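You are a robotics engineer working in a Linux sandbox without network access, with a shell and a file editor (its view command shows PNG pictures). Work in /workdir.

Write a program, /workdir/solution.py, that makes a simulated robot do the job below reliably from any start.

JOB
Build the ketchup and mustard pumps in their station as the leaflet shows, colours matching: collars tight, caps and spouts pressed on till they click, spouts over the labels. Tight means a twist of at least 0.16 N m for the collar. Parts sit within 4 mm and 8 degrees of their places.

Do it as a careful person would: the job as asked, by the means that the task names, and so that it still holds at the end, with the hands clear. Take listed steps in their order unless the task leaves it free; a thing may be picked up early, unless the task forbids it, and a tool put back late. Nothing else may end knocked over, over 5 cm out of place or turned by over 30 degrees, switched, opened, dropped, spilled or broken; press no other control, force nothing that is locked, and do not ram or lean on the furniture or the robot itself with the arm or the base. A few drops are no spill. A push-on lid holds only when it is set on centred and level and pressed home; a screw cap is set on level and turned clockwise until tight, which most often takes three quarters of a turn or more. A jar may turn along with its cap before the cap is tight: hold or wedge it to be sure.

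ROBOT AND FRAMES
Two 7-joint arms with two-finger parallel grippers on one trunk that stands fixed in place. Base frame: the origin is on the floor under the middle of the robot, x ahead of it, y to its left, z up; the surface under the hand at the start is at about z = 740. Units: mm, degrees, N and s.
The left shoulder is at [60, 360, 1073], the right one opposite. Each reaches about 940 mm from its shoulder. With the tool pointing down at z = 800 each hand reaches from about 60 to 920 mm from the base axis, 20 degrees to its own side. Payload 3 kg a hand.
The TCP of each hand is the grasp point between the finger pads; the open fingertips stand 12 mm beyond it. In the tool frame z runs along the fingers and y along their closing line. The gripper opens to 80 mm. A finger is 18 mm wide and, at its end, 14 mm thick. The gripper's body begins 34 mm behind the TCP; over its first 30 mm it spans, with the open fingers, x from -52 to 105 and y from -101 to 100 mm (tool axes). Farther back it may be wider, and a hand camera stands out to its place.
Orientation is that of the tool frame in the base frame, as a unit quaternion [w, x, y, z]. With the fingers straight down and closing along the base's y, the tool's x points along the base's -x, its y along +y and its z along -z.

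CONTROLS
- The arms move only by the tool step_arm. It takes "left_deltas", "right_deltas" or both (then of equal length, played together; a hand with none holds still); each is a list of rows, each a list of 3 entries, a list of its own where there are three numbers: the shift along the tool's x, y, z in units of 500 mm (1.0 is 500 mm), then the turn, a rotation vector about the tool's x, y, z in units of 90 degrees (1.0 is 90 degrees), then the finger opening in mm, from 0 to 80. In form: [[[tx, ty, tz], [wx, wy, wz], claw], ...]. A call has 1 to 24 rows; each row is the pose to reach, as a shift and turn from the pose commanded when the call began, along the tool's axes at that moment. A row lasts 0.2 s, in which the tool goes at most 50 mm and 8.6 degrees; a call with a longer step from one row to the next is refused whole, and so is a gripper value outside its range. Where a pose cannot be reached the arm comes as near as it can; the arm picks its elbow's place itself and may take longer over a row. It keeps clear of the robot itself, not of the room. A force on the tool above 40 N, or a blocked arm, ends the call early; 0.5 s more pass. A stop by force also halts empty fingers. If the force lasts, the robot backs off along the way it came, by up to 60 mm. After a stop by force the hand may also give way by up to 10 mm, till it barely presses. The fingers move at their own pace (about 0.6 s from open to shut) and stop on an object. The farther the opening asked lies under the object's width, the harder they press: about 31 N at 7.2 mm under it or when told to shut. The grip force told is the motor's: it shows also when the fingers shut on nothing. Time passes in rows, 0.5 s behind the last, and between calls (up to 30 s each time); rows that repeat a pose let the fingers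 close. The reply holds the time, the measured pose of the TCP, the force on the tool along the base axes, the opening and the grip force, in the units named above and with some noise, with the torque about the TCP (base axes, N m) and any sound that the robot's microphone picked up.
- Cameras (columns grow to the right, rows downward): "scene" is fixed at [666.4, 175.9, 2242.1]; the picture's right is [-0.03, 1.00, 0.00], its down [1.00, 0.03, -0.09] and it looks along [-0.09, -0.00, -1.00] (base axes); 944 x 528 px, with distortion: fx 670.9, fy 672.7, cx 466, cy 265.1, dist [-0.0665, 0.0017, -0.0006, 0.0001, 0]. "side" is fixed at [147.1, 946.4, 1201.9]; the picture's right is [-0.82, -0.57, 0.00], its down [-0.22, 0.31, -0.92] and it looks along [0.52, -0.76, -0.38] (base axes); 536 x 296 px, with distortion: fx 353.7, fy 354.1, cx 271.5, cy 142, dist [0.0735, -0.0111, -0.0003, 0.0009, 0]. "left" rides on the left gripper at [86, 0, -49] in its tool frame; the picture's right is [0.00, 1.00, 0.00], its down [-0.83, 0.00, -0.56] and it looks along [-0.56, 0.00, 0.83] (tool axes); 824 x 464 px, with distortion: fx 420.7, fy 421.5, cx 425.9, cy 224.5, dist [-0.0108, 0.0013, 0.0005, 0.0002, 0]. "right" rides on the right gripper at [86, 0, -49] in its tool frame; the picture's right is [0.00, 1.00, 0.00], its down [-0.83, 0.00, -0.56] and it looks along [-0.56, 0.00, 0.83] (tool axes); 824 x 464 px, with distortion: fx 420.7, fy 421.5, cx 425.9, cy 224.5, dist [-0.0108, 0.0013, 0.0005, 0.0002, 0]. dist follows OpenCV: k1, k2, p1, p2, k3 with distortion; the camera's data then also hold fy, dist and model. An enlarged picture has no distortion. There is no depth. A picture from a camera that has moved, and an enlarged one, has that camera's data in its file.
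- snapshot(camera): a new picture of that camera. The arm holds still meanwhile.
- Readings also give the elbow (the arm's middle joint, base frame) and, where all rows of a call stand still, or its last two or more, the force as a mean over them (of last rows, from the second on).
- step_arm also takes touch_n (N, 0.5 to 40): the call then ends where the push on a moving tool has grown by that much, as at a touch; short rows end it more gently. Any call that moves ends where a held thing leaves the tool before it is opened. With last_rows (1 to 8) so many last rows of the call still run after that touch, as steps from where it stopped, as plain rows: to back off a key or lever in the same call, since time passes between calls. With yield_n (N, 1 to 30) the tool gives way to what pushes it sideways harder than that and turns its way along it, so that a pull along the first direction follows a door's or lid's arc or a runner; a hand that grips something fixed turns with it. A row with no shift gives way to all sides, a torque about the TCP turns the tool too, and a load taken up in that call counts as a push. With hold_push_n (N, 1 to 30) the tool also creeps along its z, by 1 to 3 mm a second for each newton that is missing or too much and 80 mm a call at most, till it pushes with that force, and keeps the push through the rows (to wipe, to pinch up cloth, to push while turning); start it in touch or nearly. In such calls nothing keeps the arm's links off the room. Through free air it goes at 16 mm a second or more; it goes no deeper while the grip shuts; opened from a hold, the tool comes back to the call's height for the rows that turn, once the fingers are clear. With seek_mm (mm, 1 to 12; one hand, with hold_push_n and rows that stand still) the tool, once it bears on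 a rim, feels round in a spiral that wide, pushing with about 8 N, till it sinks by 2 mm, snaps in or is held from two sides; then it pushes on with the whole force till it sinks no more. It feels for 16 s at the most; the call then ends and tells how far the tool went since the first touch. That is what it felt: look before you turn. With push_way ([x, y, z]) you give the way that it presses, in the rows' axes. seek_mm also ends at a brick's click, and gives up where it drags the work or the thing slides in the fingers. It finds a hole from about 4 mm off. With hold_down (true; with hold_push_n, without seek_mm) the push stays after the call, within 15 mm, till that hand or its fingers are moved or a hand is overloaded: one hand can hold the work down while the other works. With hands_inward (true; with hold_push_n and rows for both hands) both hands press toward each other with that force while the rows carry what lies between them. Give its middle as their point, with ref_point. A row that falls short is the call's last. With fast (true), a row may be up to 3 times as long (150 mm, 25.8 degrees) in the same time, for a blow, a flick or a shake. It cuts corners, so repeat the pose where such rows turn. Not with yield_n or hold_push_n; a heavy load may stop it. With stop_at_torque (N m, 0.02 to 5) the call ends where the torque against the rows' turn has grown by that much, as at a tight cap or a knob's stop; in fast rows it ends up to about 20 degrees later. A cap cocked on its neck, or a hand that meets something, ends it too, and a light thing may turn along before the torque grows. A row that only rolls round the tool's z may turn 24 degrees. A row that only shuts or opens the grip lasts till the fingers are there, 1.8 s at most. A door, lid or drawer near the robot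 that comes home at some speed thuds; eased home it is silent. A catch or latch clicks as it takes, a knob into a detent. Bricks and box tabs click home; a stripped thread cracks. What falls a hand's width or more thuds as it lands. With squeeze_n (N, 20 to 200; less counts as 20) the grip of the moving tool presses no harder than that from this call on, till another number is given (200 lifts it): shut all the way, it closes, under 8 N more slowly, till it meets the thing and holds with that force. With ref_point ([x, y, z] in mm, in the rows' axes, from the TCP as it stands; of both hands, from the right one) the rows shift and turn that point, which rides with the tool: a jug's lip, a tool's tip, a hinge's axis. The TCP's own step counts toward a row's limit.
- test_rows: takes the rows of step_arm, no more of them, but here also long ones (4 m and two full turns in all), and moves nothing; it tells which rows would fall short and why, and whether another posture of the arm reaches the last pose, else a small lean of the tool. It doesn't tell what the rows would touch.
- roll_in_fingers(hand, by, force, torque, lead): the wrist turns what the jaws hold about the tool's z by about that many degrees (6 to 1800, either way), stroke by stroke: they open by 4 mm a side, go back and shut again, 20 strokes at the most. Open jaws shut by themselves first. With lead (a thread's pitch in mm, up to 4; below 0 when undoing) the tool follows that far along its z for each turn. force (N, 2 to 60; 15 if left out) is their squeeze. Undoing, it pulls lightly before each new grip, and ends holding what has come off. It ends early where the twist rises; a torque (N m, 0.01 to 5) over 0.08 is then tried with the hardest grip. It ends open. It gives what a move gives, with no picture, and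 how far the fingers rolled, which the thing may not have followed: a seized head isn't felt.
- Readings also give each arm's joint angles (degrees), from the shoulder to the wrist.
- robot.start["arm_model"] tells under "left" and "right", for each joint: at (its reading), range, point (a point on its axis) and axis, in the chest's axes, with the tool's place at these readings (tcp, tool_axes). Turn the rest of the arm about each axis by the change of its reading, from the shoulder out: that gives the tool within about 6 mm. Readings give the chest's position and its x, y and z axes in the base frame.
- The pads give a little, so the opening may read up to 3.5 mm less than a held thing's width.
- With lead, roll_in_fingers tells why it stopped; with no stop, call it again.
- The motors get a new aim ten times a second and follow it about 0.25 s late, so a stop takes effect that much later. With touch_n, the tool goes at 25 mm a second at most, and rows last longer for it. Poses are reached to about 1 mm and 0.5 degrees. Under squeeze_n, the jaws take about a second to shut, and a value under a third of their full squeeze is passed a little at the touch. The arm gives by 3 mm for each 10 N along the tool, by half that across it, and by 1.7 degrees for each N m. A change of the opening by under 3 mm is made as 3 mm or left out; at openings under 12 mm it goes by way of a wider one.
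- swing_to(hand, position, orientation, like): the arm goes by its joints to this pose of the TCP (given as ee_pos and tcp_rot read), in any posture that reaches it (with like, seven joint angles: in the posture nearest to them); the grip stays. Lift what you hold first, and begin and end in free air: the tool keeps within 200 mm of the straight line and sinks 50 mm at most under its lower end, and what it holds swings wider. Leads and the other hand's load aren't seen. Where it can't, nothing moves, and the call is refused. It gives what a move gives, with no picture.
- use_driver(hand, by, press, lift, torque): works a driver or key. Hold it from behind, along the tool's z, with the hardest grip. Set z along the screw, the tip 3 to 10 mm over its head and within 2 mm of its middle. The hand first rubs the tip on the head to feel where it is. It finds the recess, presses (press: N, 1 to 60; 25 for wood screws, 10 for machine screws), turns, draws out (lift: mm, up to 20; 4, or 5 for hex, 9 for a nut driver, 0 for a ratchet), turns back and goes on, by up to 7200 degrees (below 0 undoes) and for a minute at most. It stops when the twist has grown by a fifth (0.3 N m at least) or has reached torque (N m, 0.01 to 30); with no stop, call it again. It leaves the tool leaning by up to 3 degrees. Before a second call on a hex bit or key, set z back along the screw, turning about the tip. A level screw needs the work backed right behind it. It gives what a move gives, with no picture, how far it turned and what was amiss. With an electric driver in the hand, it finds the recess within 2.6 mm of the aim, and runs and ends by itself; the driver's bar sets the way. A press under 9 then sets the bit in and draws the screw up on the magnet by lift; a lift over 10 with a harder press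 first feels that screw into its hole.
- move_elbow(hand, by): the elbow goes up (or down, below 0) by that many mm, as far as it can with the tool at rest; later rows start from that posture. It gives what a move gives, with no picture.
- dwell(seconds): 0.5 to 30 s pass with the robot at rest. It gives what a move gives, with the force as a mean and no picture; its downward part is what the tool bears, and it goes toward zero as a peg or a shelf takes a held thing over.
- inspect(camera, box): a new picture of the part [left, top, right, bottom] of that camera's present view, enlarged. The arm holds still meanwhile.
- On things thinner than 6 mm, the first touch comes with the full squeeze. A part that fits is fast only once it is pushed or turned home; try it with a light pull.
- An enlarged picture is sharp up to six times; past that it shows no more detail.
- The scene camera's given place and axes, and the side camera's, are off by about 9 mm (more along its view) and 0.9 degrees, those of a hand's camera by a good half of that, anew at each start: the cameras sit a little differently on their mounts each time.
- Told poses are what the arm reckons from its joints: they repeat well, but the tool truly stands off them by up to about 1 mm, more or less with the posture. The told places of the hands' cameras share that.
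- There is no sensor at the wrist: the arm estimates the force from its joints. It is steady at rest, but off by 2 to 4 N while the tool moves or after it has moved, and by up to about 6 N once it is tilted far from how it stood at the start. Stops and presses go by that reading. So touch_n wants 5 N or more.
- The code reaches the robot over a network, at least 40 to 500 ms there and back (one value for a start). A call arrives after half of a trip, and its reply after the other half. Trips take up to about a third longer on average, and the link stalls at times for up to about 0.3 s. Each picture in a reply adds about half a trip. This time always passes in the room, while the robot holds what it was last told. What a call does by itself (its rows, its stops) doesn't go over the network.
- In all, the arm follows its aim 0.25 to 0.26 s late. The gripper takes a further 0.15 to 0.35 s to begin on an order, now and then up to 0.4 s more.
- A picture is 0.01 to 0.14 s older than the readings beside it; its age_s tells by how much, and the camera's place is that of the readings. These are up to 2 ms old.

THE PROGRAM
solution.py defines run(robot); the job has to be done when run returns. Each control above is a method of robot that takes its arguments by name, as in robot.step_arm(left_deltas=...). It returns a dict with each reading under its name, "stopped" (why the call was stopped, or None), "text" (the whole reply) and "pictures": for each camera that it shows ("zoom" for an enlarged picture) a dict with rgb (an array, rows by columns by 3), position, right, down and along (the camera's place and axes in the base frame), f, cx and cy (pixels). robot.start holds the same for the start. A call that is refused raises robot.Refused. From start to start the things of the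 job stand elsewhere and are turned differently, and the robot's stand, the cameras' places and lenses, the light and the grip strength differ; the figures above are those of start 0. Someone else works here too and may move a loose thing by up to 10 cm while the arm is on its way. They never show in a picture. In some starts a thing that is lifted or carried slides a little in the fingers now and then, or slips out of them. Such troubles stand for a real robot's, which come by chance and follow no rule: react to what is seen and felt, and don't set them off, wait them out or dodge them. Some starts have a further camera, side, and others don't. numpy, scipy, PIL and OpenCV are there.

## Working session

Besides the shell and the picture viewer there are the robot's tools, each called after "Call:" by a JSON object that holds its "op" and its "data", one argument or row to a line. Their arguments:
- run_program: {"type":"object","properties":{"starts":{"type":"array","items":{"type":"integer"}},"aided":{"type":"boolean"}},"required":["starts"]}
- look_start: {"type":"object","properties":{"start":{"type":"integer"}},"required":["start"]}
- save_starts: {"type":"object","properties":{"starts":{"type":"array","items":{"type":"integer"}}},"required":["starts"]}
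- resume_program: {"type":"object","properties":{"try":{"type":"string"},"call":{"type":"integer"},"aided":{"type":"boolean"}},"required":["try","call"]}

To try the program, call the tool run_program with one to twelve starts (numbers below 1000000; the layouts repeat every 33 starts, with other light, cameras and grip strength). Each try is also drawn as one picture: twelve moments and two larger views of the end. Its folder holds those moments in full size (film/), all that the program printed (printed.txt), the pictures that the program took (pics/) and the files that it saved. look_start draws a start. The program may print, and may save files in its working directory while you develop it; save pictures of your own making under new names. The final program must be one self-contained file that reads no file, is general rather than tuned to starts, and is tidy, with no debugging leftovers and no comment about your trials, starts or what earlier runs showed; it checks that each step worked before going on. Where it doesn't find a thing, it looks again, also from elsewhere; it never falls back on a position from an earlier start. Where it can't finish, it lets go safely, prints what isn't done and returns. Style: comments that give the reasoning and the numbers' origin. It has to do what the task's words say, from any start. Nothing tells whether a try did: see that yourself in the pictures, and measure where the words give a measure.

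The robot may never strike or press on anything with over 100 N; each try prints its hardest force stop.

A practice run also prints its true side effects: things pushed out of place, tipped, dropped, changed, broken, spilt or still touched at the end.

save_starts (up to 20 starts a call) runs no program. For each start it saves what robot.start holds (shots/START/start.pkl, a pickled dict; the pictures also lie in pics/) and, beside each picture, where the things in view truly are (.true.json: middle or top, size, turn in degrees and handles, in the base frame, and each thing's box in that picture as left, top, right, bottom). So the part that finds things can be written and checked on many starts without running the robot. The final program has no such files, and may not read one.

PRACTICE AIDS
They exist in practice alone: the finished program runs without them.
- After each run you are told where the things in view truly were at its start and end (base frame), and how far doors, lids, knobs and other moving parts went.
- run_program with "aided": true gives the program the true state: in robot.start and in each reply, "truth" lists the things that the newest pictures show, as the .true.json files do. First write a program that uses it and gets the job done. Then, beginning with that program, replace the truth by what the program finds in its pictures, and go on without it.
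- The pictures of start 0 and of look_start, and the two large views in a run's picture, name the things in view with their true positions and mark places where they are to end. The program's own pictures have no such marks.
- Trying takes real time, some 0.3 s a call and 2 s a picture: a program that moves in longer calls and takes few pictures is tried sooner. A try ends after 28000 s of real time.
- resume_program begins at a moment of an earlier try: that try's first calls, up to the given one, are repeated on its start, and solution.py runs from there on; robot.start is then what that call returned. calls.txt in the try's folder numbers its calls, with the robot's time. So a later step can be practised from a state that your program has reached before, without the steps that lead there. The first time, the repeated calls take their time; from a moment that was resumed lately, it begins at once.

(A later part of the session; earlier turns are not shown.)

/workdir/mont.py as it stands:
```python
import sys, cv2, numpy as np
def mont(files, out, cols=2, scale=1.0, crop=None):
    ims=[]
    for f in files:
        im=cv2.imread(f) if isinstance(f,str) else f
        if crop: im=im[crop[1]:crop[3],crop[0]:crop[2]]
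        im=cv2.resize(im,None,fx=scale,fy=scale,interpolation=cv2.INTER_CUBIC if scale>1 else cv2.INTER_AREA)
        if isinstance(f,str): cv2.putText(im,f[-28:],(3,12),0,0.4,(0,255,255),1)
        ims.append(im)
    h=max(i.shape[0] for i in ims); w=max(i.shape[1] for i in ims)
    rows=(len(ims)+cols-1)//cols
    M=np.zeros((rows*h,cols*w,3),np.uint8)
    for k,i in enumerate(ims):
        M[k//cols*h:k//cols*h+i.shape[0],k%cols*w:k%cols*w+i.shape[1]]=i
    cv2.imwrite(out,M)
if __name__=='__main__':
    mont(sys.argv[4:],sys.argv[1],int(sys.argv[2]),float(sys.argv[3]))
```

View /workdir/tmp/m1.png

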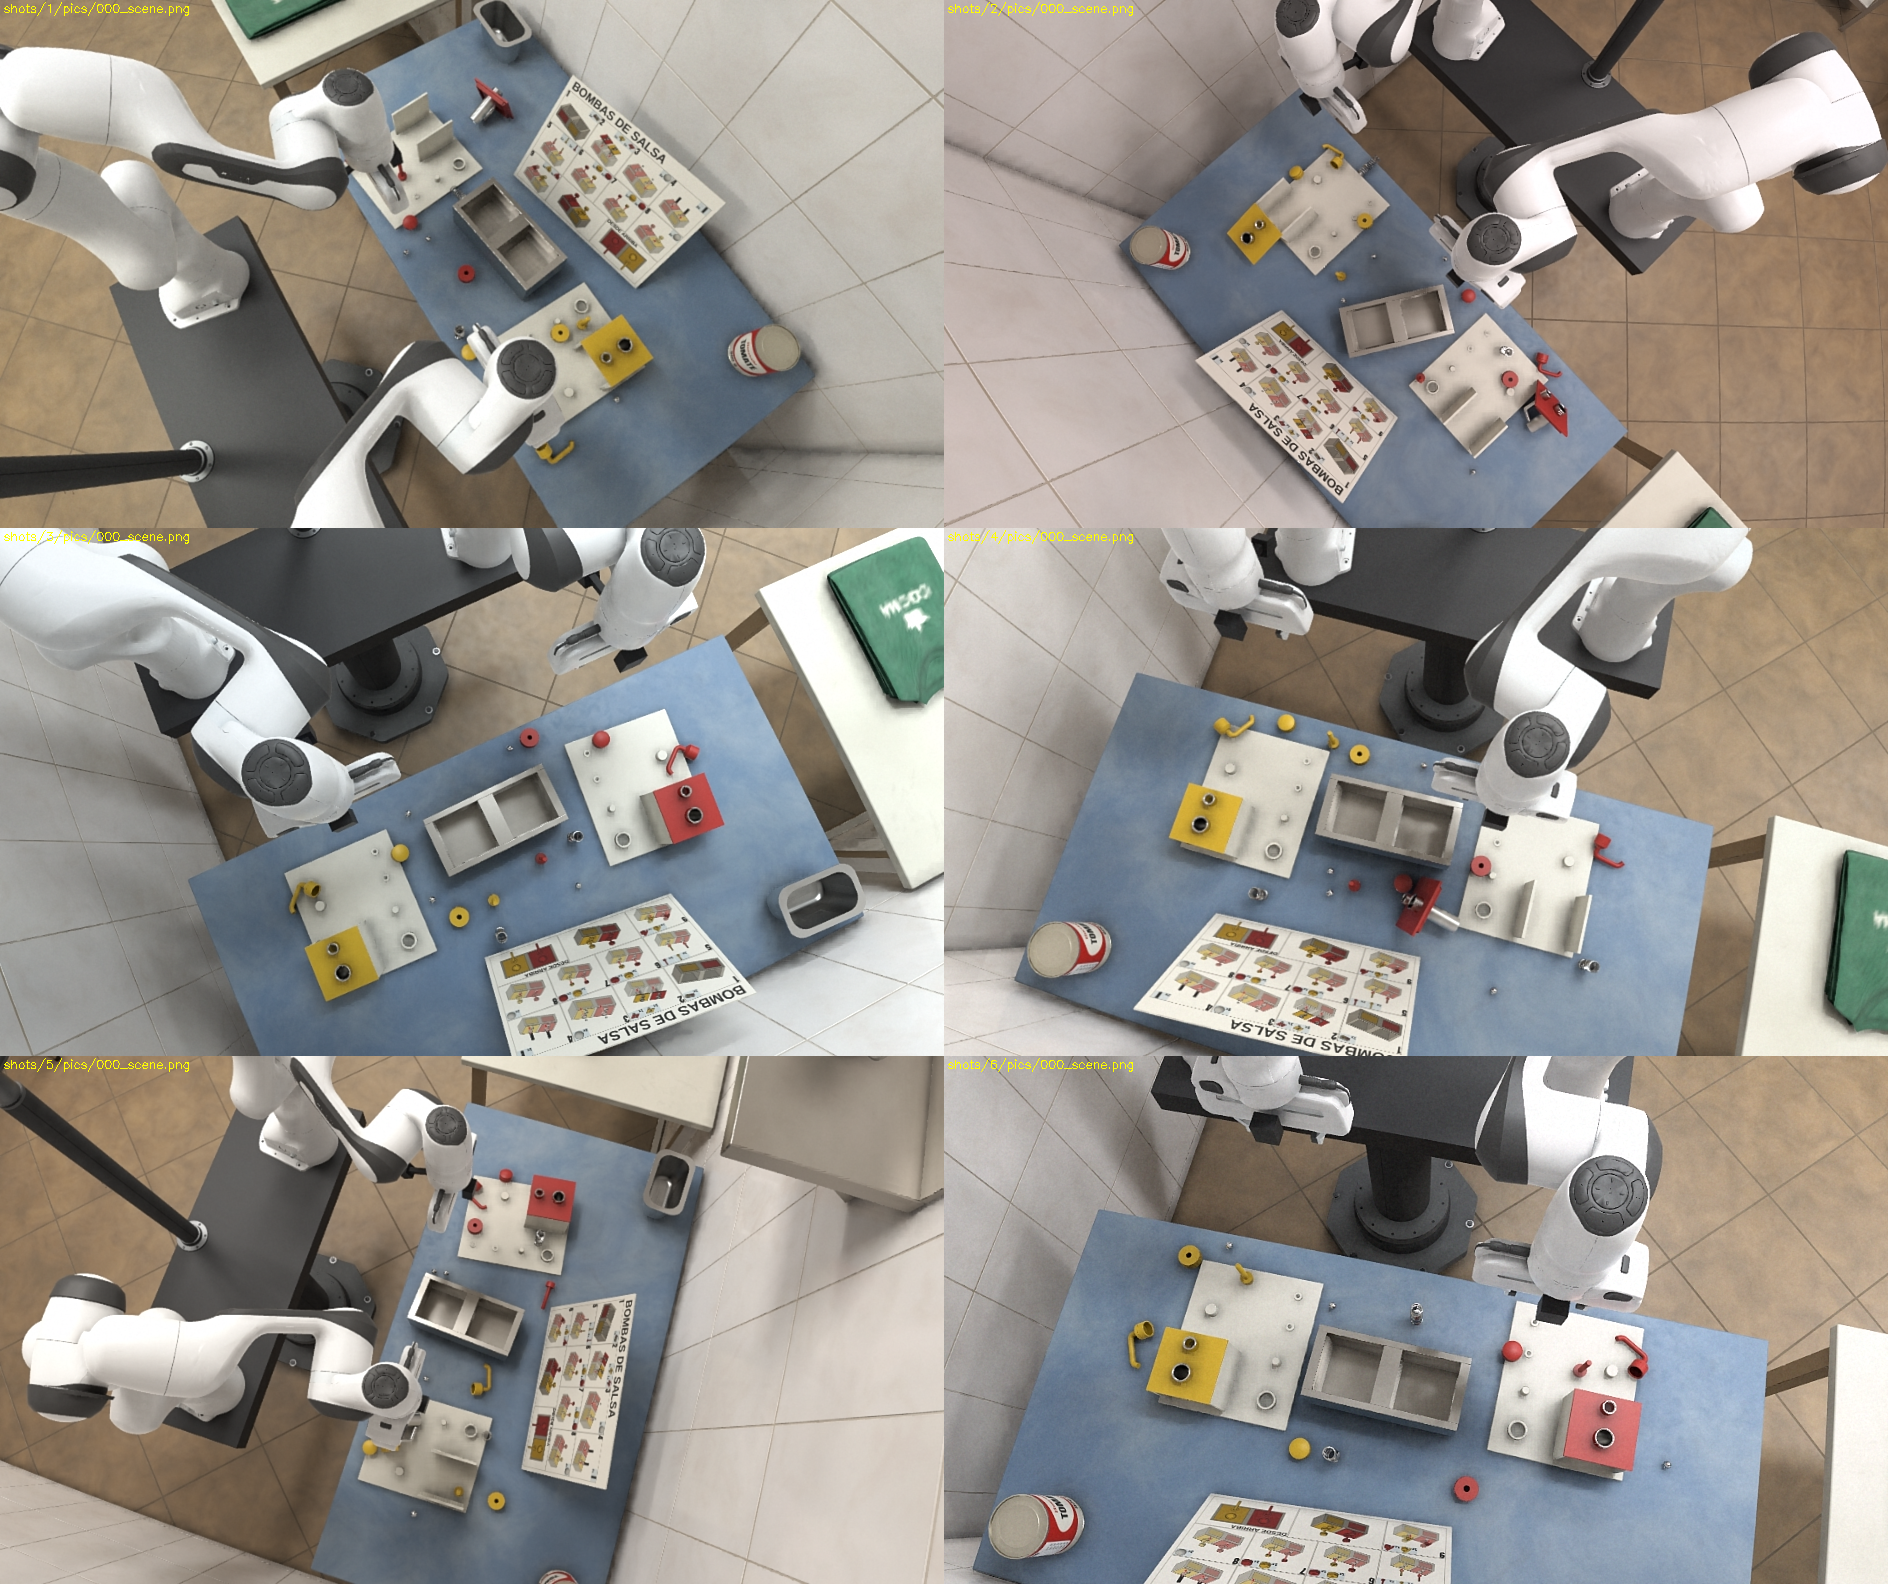

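```bash
cd /workdir; cat > tl.py <<'E'
import json,glob
def truth(s):
    T={}
    for f in glob.glob(f'shots/{s}/pics/*.true.json'):
        for t in json.load(open(f))['things']:
            T[(t['name'],tuple(t['centre']))]=t
    return [T[k] for k in sorted(T)]
E
python3 - <<'E'
from tl import *
import pickle
for n in ['sauce station','pump body','spout','spring','plunger','collar','plunger cap']:
    print(n)
    for s in range(33):
        print('  ',s,' | '.join(f"{[int(c) for c in t['centre']]} y{t['yaw']:.0f} t{t['tilt']}" for t in truth(s) if t['name']==n))
E
```

```text
sauce station
   0 [737, 134, 787] y97 t0
   1 [697, 55, 787] y96 t0
   2 [742, 133, 787] y151 t0
   3 [656, 104, 787] y-89 t0
   4 [626, -5, 787] y-88 t0
   5 [626, -9, 787] y176 t0
   6 [668, 136, 787] y-91 t0
   7 [701, 20, 787] y-93 t0
   8 [645, 178, 787] y153 t0
   9 [664, 112, 787] y-93 t0
   10 [644, 65, 787] y-179 t0
   11 [653, 59, 787] y-13 t0
   12 [703, -10, 787] y-86 t0
   13 [728, 102, 787] y-82 t0
   14 [705, 176, 787] y173 t0
   15 [690, 61, 787] y-91 t0
   16 [643, -3, 787] y-80 t0
   17 [658, 159, 787] y-79 t0
   18 [704, 168, 787] y18 t0
   19 [715, -66, 787] y-90 t0
   20 [703, 22, 787] y-92 t0
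   21 [681, -80, 787] y3 t0
   22 [712, 14, 787] y-90 t0
   23 [742, -64, 787] y169 t0
   24 [704, 162, 787] y-88 t0
   25 [670, 50, 787] y-90 t0
   26 [679, -61, 787] y-89 t0
   27 [656, 161, 787] y-89 t0
   28 [702, 123, 787] y-85 t0
   29 [720, -100, 787] y-90 t0
   30 [667, 175, 787] y-90 t0
   31 [650, 111, 787] y-99 t0
   32 [698, 115, 787] y50 t0
pump body
   0 [720, -195, 807] y-90 t0 | [720, 495, 807] y-90 t0
   1 [738, -294, 807] y-90 t0 | [862, 394, 783] y105 t71
   2 [630, 553, 780] y10 t61 | [856, -277, 797] y-90 t14
   3 [784, -288, 807] y-91 t0 | [798, 464, 807] y-95 t0
   4 [720, -345, 807] y-90 t0 | [773, 119, 783] y-13 t71
   5 [550, -318, 785] y22 t63 | [748, 344, 807] y-84 t0
   6 [682, 499, 807] y-91 t0 | [720, -195, 807] y-90 t0
   7 [720, 345, 807] y-90 t0 | [880, -407, 777] y-79 t63
   8 [607, 333, 789] y-11 t79 | [770, -195, 807] y-90 t0
   9 [720, 445, 807] y-90 t0 | [901, -317, 777] y1 t63
   10 [741, -297, 807] y-98 t0 | [767, 476, 807] y-85 t0
   11 [611, 555, 779] y-4 t61 | [720, -245, 807] y-90 t0
   12 [674, 515, 783] y141 t71 | [720, -345, 807] y-90 t0
   13 [806, -287, 807] y-87 t0 | [823, 457, 807] y-93 t0
   14 [567, 331, 781] y37 t68 | [775, -284, 807] y-98 t0
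   15 [674, -275, 807] y-90 t0 | [730, 449, 807] y-83 t0
   16 [735, 336, 807] y-90 t0 | [747, -333, 807] y-90 t0
   17 [595, -192, 791] y-56 t71 | [603, 663, 784] y-74 t66
   18 [735, -218, 807] y-83 t0 | [749, 541, 807] y-82 t0
   19 [774, -397, 807] y-89 t0 | [774, 331, 807] y-91 t0
   20 [747, -367, 807] y-89 t0 | [770, 345, 807] y-90 t0
   21 [772, 340, 807] y-90 t0 | [818, -432, 807] y-82 t0
   22 [604, 499, 779] y13 t61 | [810, -355, 807] y-92 t0
   23 [727, -524, 777] y122 t63 | [810, 326, 807] y-95 t0
   24 [770, -195, 807] y-90 t0 | [770, 495, 807] y-90 t0
   25 [717, -283, 807] y-89 t0 | [834, 377, 777] y-105 t63
   26 [708, -387, 807] y-91 t0 | [720, 295, 807] y-90 t0
   27 [623, -320, 783] y62 t71 | [748, 537, 807] y-87 t0
   28 [720, 445, 807] y-90 t0 | [742, -274, 807] y-97 t0
   29 [770, -445, 807] y-90 t0 | [770, 245, 807] y-90 t0
   30 [667, -227, 806] y98 t5 | [742, 549, 807] y-86 t0
   31 [796, -274, 780] y-60 t58 | [834, 503, 777] y-143 t63
   32 [720, -245, 807] y-90 t0 | [720, 445, 807] y-90 t0
spout
   0 [559, 495, 760] y-74 t111
   1 [513, 451, 760] y-77 t111
   2 [529, 489, 751] y110 t91
   3 [707, 529, 754] y-137 t94
   4 [560, 444, 755] y7 t112
   5 [558, 330, 760] y-118 t111
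   6 [526, 551, 760] y150 t111
   7 [514, 134, 752] y-4 t111
   8 [685, 605, 752] y8 t111
   9 [784, 227, 752] y-26 t111
   10 [582, 492, 760] y-2 t111
   11 [491, 473, 754] y-31 t94
   12 [470, 297, 752] y-170 t111
   13 [699, 536, 756] y56 t92
   14 [630, 508, 760] y153 t111
   15 [548, 499, 758] y117 t118
   16 [587, 360, 760] y-123 t111
   17 [474, 434, 752] y-112 t111
   18 [525, 581, 756] y90 t115
   19 [542, 339, 754] y-172 t118
   20 [620, -355, 760] y-59 t111 | [686, 483, 752] y70 t111
   21 [563, 374, 760] y34 t111
   22 [564, 162, 752] y106 t111
   23 [613, 331, 760] y143 t111
   24 [837, 373, 757] y20 t117
   25 [548, 121, 752] y-151 t111
   26 [530, -237, 760] y159 t111 | [604, 402, 752] y124 t111
   27 [799, 261, 752] y144 t111
   28 [563, 473, 760] y166 t111
   29 [630, 366, 752] y-32 t111
   30 [618, 652, 752] y40 t111
   31 [601, 572, 752] y-145 t111
   32 [550, 572, 752] y-61 t111
spring
   0 [705, -292, 775] y-152 t0 | [820, 312, 775] y97 t0
   1 [482, -72, 775] y80 t0 | [671, 222, 759] y175 t75
   2 [514, -237, 751] y-88 t90 | [589, 378, 783] y-19 t0
   3 [757, 243, 775] y-45 t0 | [874, 17, 775] y112 t0
   4 [791, 440, 775] y47 t0 | [830, -217, 775] y-8 t0
   5 [747, 251, 783] y-112 t0 | [759, -275, 783] y111 t0
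   6 [537, 159, 775] y80 t0 | [809, 69, 775] y-53 t0
   7 [805, 14, 775] y90 t0 | [810, -120, 775] y44 t0
   8 [519, 498, 751] y-90 t90 | [572, -335, 775] y168 t0
   9 [548, 152, 775] y-85 t0 | [774, 340, 783] y-170 t0
   10 [858, -226, 751] y81 t90 | [880, 399, 751] y-86 t90
   11 [707, 193, 775] y177 t0 | [737, -53, 775] y23 t34
   12 [453, -328, 751] y88 t90 | [817, -4, 775] y-113 t0
   13 [529, 364, 775] y178 t0 | [631, -329, 783] y107 t0
   14 [519, -217, 775] y80 t0 | [873, 167, 775] y-100 t0
   15 [562, -43, 775] y-14 t0 | [823, 104, 775] y-99 t0
   16 [688, -248, 783] y-29 t0 | [759, 69, 775] y156 t0
   17 [532, 65, 775] y-115 t0 | [725, 568, 783] y141 t0
   18 [507, 189, 775] y-65 t0 | [558, -286, 783] y148 t0
   19 [811, -27, 775] y-114 t0 | [815, -143, 775] y-75 t0
   20 [554, -102, 775] y23 t0 | [887, 27, 775] y94 t0
   21 [597, 107, 775] y34 t0 | [640, -198, 775] y74 t0
   22 [862, 27, 775] y-160 t0 | [870, 160, 775] y24 t0
   23 [526, -454, 751] y-82 t90 | [770, 87, 775] y110 t0
   24 [593, 85, 775] y-167 t0 | [808, 108, 775] y148 t0
   25 [609, 441, 783] y127 t0 | [786, -32, 775] y-163 t0
   26 [529, -3, 775] y54 t0 | [815, -241, 775] y175 t0
   27 [763, -71, 783] y-91 t0 | [838, 170, 775] y-68 t0
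   28 [550, 143, 775] y-116 t0 | [876, 350, 775] y169 t0
   29 [526, -369, 775] y24 t0 | [562, 134, 783] y89 t0
   30 [545, 188, 775] y177 t0 | [587, 331, 751] y-12 t90
   31 [470, 345, 775] y174 t0 | [816, 87, 775] y175 t0
   32 [581, -370, 775] y43 t0 | [878, 399, 775] y-175 t0
plunger
   0 [493, 214, 777] y24 t0 | [558, 292, 777] y-62 t0
   1 [575, 352, 785] y-101 t0 | [734, -206, 785] y95 t0
   2 [774, -57, 777] y30 t0 | [797, 281, 785] y-16 t0
   3 [770, 162, 777] y-110 t0 | [807, 33, 777] y-97 t0
   4 [486, -172, 777] y47 t0 | [762, -42, 777] y87 t0
   5 [732, -424, 785] y145 t0 | [809, 117, 749] y-2 t97
   6 [527, -167, 785] y-145 t0 | [574, 465, 785] y-147 t0
   7 [502, -89, 777] y-67 t0 | [876, 312, 777] y24 t0
   8 [669, -313, 777] y-154 t0 | [756, 472, 785] y-108 t0
   9 [506, -37, 777] y59 t0 | [547, 586, 777] y-40 t0
   10 [677, 537, 785] y-35 t0 | [733, -56, 777] y118 t0
   11 [558, -191, 785] y172 t0 | [676, 211, 749] y-170 t96
   12 [595, 248, 785] y-23 t0 | [624, -441, 777] y15 t0
   13 [608, -60, 749] y-5 t96 | [876, 59, 777] y52 t0
   14 [649, 28, 777] y-111 t0 | [750, 47, 777] y0 t0
   15 [809, -164, 777] y-144 t0 | [855, -24, 777] y-44 t0
   16 [443, 286, 746] y-87 t104 | [609, -175, 785] y5 t0
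   17 [554, 388, 785] y-48 t0 | [836, 144, 777] y91 t0
   18 [504, 64, 777] y-162 t0 | [567, 443, 785] y-88 t0
   19 [523, -256, 777] y166 t0 | [838, 19, 777] y-174 t0
   20 [548, 32, 777] y-123 t0 | [823, 218, 785] y-52 t0
   21 [623, -371, 785] y-75 t0 | [688, 112, 777] y-145 t0
   22 [683, 224, 785] y-16 t0 | [874, -200, 785] y-72 t0
   23 [665, -328, 785] y-23 t0 | [843, 59, 777] y-136 t0
   24 [591, 180, 777] y0 t0 | [717, 329, 785] y40 t0
   25 [542, 409, 785] y112 t0 | [858, -260, 777] y3 t0
   26 [531, 245, 785] y170 t0 | [782, -160, 777] y120 t0
   27 [533, 195, 777] y-31 t0 | [655, -106, 785] y29 t0
   28 [692, -47, 777] y-104 t0 | [812, 287, 777] y-174 t0
   29 [556, -195, 777] y-154 t0 | [603, 165, 785] y-135 t0
   30 [535, -6, 777] y132 t0 | [555, 568, 785] y-159 t0
   31 [766, 35, 777] y-87 t0 | [834, 279, 777] y-36 t0
   32 [509, -256, 785] y109 t0 | [836, 345, 777] y-104 t0
collar
   0 [458, 468, 749] y-54 t0 | [463, -73, 749] y79 t0
   1 [574, 44, 749] y106 t0 | [678, -195, 757] y-65 t0
   2 [627, -125, 757] y107 t0 | [629, 441, 757] y70 t0
   3 [525, 251, 749] y-174 t0 | [807, -47, 749] y141 t0
   4 [497, -110, 749] y-69 t0 | [657, 193, 757] y165 t0
   5 [573, 243, 757] y146 t0 | [827, -419, 749] y75 t0
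   6 [505, -289, 749] y-26 t0 | [816, 305, 749] y4 t0
   7 [545, 292, 757] y47 t0 | [616, -186, 757] y119 t0
   8 [595, 614, 749] y-47 t0 | [862, 99, 749] y125 t0
   9 [554, 401, 757] y26 t0 | [677, -181, 757] y55 t0
   10 [464, -6, 749] y32 t0 | [655, 341, 757] y31 t0
   11 [526, 220, 749] y-55 t0 | [551, -268, 757] y-42 t0
   12 [605, -285, 757] y-90 t0 | [770, 439, 754] y169 t17
   13 [596, 226, 749] y140 t0 | [783, -145, 757] y-143 t0
   14 [521, 179, 749] y29 t0 | [744, -31, 749] y-160 t0
   15 [488, 151, 749] y-142 t0 | [566, -428, 749] y-141 t0
   16 [474, -316, 749] y-34 t0 | [619, 201, 757] y87 t0
   17 [500, 235, 749] y-102 t0 | [504, -273, 753] y10 t14
   18 [484, 341, 749] y16 t0 | [791, -55, 754] y-131 t16
   19 [567, -65, 749] y51 t0 | [890, -333, 749] y-177 t0
   20 [559, 199, 757] y15 t0 | [865, -55, 749] y140 t0
   21 [543, -311, 749] y7 t0 | [848, 221, 754] y-171 t15
   22 [569, 24, 749] y-84 t0 | [743, -257, 757] y160 t0
   23 [544, -376, 756] y85 t23 | [567, 110, 749] y82 t0
   24 [519, 402, 749] y-113 t0 | [608, -316, 749] y127 t0
   25 [680, -125, 757] y-70 t0 | [695, 218, 755] y79 t20
   26 [466, 232, 749] y82 t0 | [864, -303, 749] y-57 t0
   27 [486, 415, 749] y-60 t0 | [781, 118, 749] y75 t0
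   28 [469, 313, 749] y47 t0 | [544, -175, 757] y-12 t0
   29 [548, -426, 755] y-22 t20 | [582, -84, 749] y131 t0
   30 [660, -48, 756] y-2 t22 | [791, 65, 749] y87 t0
   31 [775, -56, 749] y-25 t0 | [777, 153, 749] y-102 t0
   32 [506, 81, 749] y-155 t0 | [506, 455, 757] y133 t0
plunger cap
   0 [490, 544, 755] y-1 t15 | [823, -101, 751] y60 t0
   1 [479, -119, 751] y-2 t0 | [527, 230, 756] y160 t19
   2 [559, 211, 751] y13 t0 | [676, -358, 757] y-171 t26
   3 [594, 389, 759] y-149 t0 | [634, -106, 756] y-16 t22
   4 [471, -283, 751] y120 t0 | [732, 51, 751] y9 t0
   5 [491, -387, 759] y-59 t0 | [612, 411, 756] y113 t19
   6 [564, 340, 759] y152 t0 | [810, 9, 751] y-54 t0
   7 [563, -18, 751] y-179 t0 | [591, -99, 751] y-29 t0
   8 [827, -48, 759] y-144 t0 | [854, 232, 751] y172 t0
   9 [495, 89, 751] y161 t0 | [499, 196, 751] y-8 t0
   10 [580, 216, 751] y49 t0 | [611, -96, 756] y96 t20
   11 [602, -70, 758] y-125 t28 | [644, 212, 751] y-86 t0
   12 [487, -452, 751] y-94 t0 | [551, -7, 751] y-174 t0
   13 [547, 64, 751] y6 t0 | [733, 366, 759] y99 t0
   14 [678, -164, 759] y-81 t0 | [783, 294, 759] y143 t0
   15 [546, 48, 751] y-131 t0 | [573, 123, 751] y4 t0
   16 [486, 358, 751] y-55 t0 | [601, -453, 751] y55 t0
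   17 [487, 344, 751] y-169 t0 | [592, -26, 759] y-119 t0
   18 [607, -205, 759] y86 t0 | [712, 352, 756] y124 t18
   19 [535, -351, 751] y178 t0 | [538, 66, 751] y55 t0
   20 [583, 371, 759] y-135 t0 | [639, -277, 759] y-110 t0
   21 [677, 39, 751] y-48 t0 | [879, -302, 756] y-151 t18
   22 [595, -46, 751] y-99 t0 | [721, 314, 759] y-48 t0
   23 [544, -155, 751] y-134 t0 | [613, 489, 751] y-146 t0
   24 [554, 24, 751] y179 t0 | [935, 474, 751] y69 t0
   25 [569, 514, 751] y-88 t0 | [790, -178, 756] y-17 t20
   26 [512, 91, 751] y-176 t0 | [540, -514, 751] y88 t0
   27 [645, 374, 759] y-9 t0 | [828, -148, 751] y165 t0
   28 [482, -243, 751] y-112 t0 | [868, 272, 751] y-14 t0
   29 [534, 201, 751] y128 t0 | [618, -186, 751] y-22 t0
   30 [544, -260, 759] y89 t0 | [807, 412, 759] y-115 t0
   31 [488, 218, 751] y167 t0 | [523, -32, 751] y37 t0
   32 [588, -156, 759] y-43 t0 | [709, 558, 751] y32 t0
```

```bash
cd /workdir; cat > solution.py <<'E'
import numpy as np
def run(robot):
    print([m for m in dir(robot) if not m.startswith('_')])
    r=robot.inspect(camera='side', box=[140,40,290,170])
    print(r['text'])
    r=robot.inspect(camera='scene', box=[285,400,545,528])
    from scipy.spatial.transform import Rotation as R
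    # camera looking at leaflet
    a=np.radians(25)
    Rm=R.from_euler('y',-a).as_matrix()@np.diag([-1,1,-1.])
    q=R.from_matrix(Rm).as_quat()[[3,0,1,2]]
    r=robot.swing_to(hand='left',position=[760,100,1130],orientation=list(q))
    print(r['text'])
    r=robot.snapshot(camera='left')
    print(r['text'])
    for b in ([200,40,430,170],[400,40,630,170],[200,150,430,280],[400,150,630,280]):
        robot.inspect(camera='left',box=b)
E
```

```text
(no output)
```

Call:
{"op": "run_program", "data": {
  "starts": [0],
  "aided": true
}}

```text
start 0: the program ran to its end; ended at 4 s after 8 calls; force stops 0; side effects: none; picture: runs/003_start0/film.png
truly, at the start (base frame, mm): sauce station middle [737.0, 134.0, 787.0], turned 97.0 degrees; pump body middle [720.0, 495.0, 807.0], turned -90.0 degrees; valve ball middle [622.0, 297.0, 747.0], turned 29.0 degrees; valve ball middle [593.0, 219.0, 747.0], turned -143.0 degrees; spring middle [820.0, 312.0, 775.0], turned 97.0 degrees; plunger middle [558.0, 292.0, 777.0], turned -62.0 degrees; pump body middle [720.0, -195.0, 807.0], turned -90.0 degrees; valve ball middle [491.0, -133.0, 747.0], turned -25.0 degrees; valve ball middle [684.0, -33.0, 755.0], turned 113.0 degrees; spring middle [705.0, -292.0, 775.0], turned -152.0 degrees; plunger middle [493.0, 214.0, 777.0], turned 24.0 degrees; collar middle [458.0, 468.0, 749.0], turned -54.0 degrees; plunger cap middle [490.0, 544.0, 755.0], turned -1.0 degrees; spout middle [559.0, 495.0, 760.0], turned -74.0 degrees; collar middle [463.0, -73.0, 749.0], turned 79.0 degrees; plunger cap middle [823.0, -101.0, 751.0], turned 60.0 degrees
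truly, at the end (base frame, mm): sauce station middle [737.0, 134.0, 787.0], turned 97.0 degrees; pump body middle [720.0, 495.0, 807.0], turned -90.0 degrees; valve ball middle [622.0, 297.0, 747.0], turned 29.0 degrees; valve ball middle [593.0, 219.0, 747.0], turned -143.0 degrees; spring middle [820.0, 312.0, 775.0], turned 97.0 degrees; plunger middle [558.0, 292.0, 777.0], turned -62.0 degrees; pump body middle [720.0, -195.0, 807.0], turned -90.0 degrees; valve ball middle [491.0, -133.0, 747.0], turned -25.0 degrees; valve ball middle [684.0, -33.0, 755.0], turned 113.0 degrees; spring middle [705.0, -292.0, 775.0], turned -152.0 degrees; plunger middle [493.0, 214.0, 777.0], turned 24.0 degrees; collar middle [458.0, 468.0, 749.0], turned -54.0 degrees; plunger cap middle [490.0, 544.0, 755.0], turned -1.0 degrees; spout middle [559.0, 495.0, 760.0], turned -74.0 degrees; collar middle [463.0, -73.0, 749.0], turned 79.0 degrees; plunger cap middle [823.0, -101.0, 751.0], turned 60.0 degrees
['Refused', 'start']
2.27 times; it has an f, cx and cy of its own
time: 3.0
left_ee_pos: [759.9, 99.8, 1129.5]
left_tcp_rot: [0.215, 0.0, 0.977, 0.001]
left_force: [-0.4, -1.1, 1.0]
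left_ft_torque: [0.2, 0.06, 0.2]
left_finger_gap: 80.0
left_finger_force: 0.0
left_joint angles: [27.9, 22.2, -7.2, 87.4, -8.6, 47.7, 26.3]
left_elbow: [237.0, 277.9, 1335.0]
right_ee_pos: [637.0, -157.5, 1080.0]
right_tcp_rot: [0.0, 0.0, 1.0, 0.0]
right_force: [0.2, -0.1, -0.5]
right_ft_torque: [-0.1, -0.02, 0.02]
right_finger_gap: 80.0
right_finger_force: 0.0
right_joint angles: [14.9, 10.7, 4.9, 103.4, -1.0, 66.0, 20.1]
right_elbow: [193.1, -318.0, 1367.9]
chest position: [-0.0, -0.1, 1073.0]
chest axes: [[1.0, -0.0002, 0.0], [0.0002, 1.0, 0.0001], [0.0, -0.0001, 1.0]]
taken
```

```bash
cd /workdir; ls -R runs/003_start0; cat runs/003_start0/calls.txt; cat runs/003_start0/pics/*zoom*.json | head -c 1500
```

```text
runs/003_start0:
calls.txt
film
film.png
pics
printed.txt
solution.py

runs/003_start0/film:
00_0s.png
01_0s.png
02_0s.png
03_0s.png
04_0s.png
05_0s.png
06_4s.png
07_4s.png
08_4s.png
09_4s.png
10_4s.png
11_4s.png

runs/003_start0/pics:
000_left.json
000_left.png
000_right.json
000_right.png
000_scene.json
000_scene.png
000_side.json
000_side.png
001_zoom.json
001_zoom.png
002_zoom.json
002_zoom.png
004_left.json
004_left.png
005_zoom.json
005_zoom.png
006_zoom.json
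006_zoom.png
007_zoom.json
007_zoom.png
008_zoom.json
008_zoom.png
1 0.1 s inspect
2 0.3 s inspect
3 3.0 s swing_to
4 3.1 s snapshot
5 3.3 s inspect
6 3.5 s inspect
7 3.7 s inspect
8 3.9 s inspect
{"position": [147.1, 946.4, 1201.9], "right": [-0.8232, -0.5678, 0.0], "down": [-0.2165, 0.3138, -0.9245], "along": [0.5249, -0.761, -0.3812], "f": 803.8, "cx": 395.0, "cy": 229.9, "age_s": 0.071}{"position": [666.4, 175.9, 2242.1], "right": [-0.027, 0.9996, 0.0], "down": [0.9959, 0.0269, -0.0867], "along": [-0.0867, -0.0023, -0.9962], "f": 2400.2, "cx": 657.8, "cy": -456.9, "age_s": 0.116}{"position": [662.4, 99.8, 1137.1], "right": [-0.0017, 1.0, 0.0013], "down": [0.5126, -0.0003, 0.8586], "along": [0.8586, 0.0021, -0.5126], "f": 1478.1, "cx": 803.9, "cy": 651.0, "age_s": 0.034}{"position": [662.3, 99.9, 1137.2], "right": [-0.0018, 1.0, 0.0011], "down": [0.5123, -0.0, 0.8588], "along": [0.8588, 0.0021, -0.5123], "f": 1480.0, "cx": 97.0, "cy": 651.3, "age_s": 0.023}{"position": [662.3, 99.9, 1137.2], "right": [-0.0018, 1.0, 0.001], "down": [0.5122, -0.0, 0.8588], "along": [0.8588, 0.002, -0.5122], "f": 1485.8, "cx": 805.1, "cy": 263.7, "age_s": 0.022}{"position": [662.3, 99.9, 1137.2], "right": [-0.0018, 1.0, 0.001], "down": [0.5122, 0.0001, 0.8588], "along": [0.8588, 0.002, -0.5122], "f": 1487.8, "cx": 95.8, "cy": 263.8, "age_s": 0.035}
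```

View /workdir/runs/003_start0/film.png

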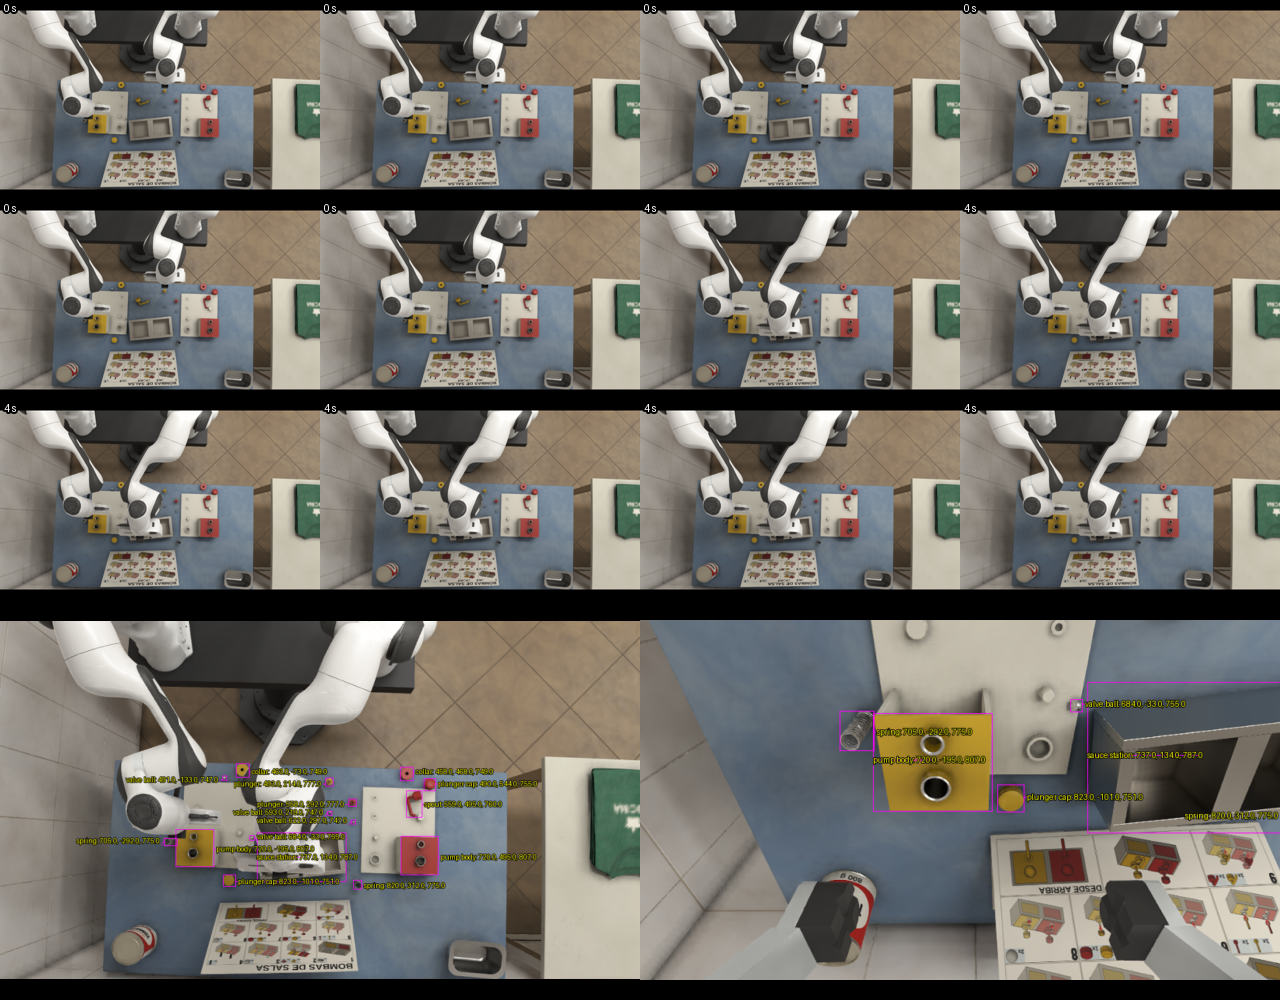

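```bash
cd /workdir; python3 - <<'E'
import cv2
from mont import mont
p='runs/003_start0/pics/'
ims=[cv2.rotate(cv2.imread(p+f),cv2.ROTATE_180) for f in ['008_zoom.png','007_zoom.png','006_zoom.png','005_zoom.png','004_left.png','002_zoom.png']]
print([i.shape for i in ims])
mont(ims,'tmp/m1.png',2,1.0)
E
```

```text
[(460, 824, 3), (460, 824, 3), (460, 824, 3), (460, 824, 3), (464, 824, 3), (523, 944, 3)]
```

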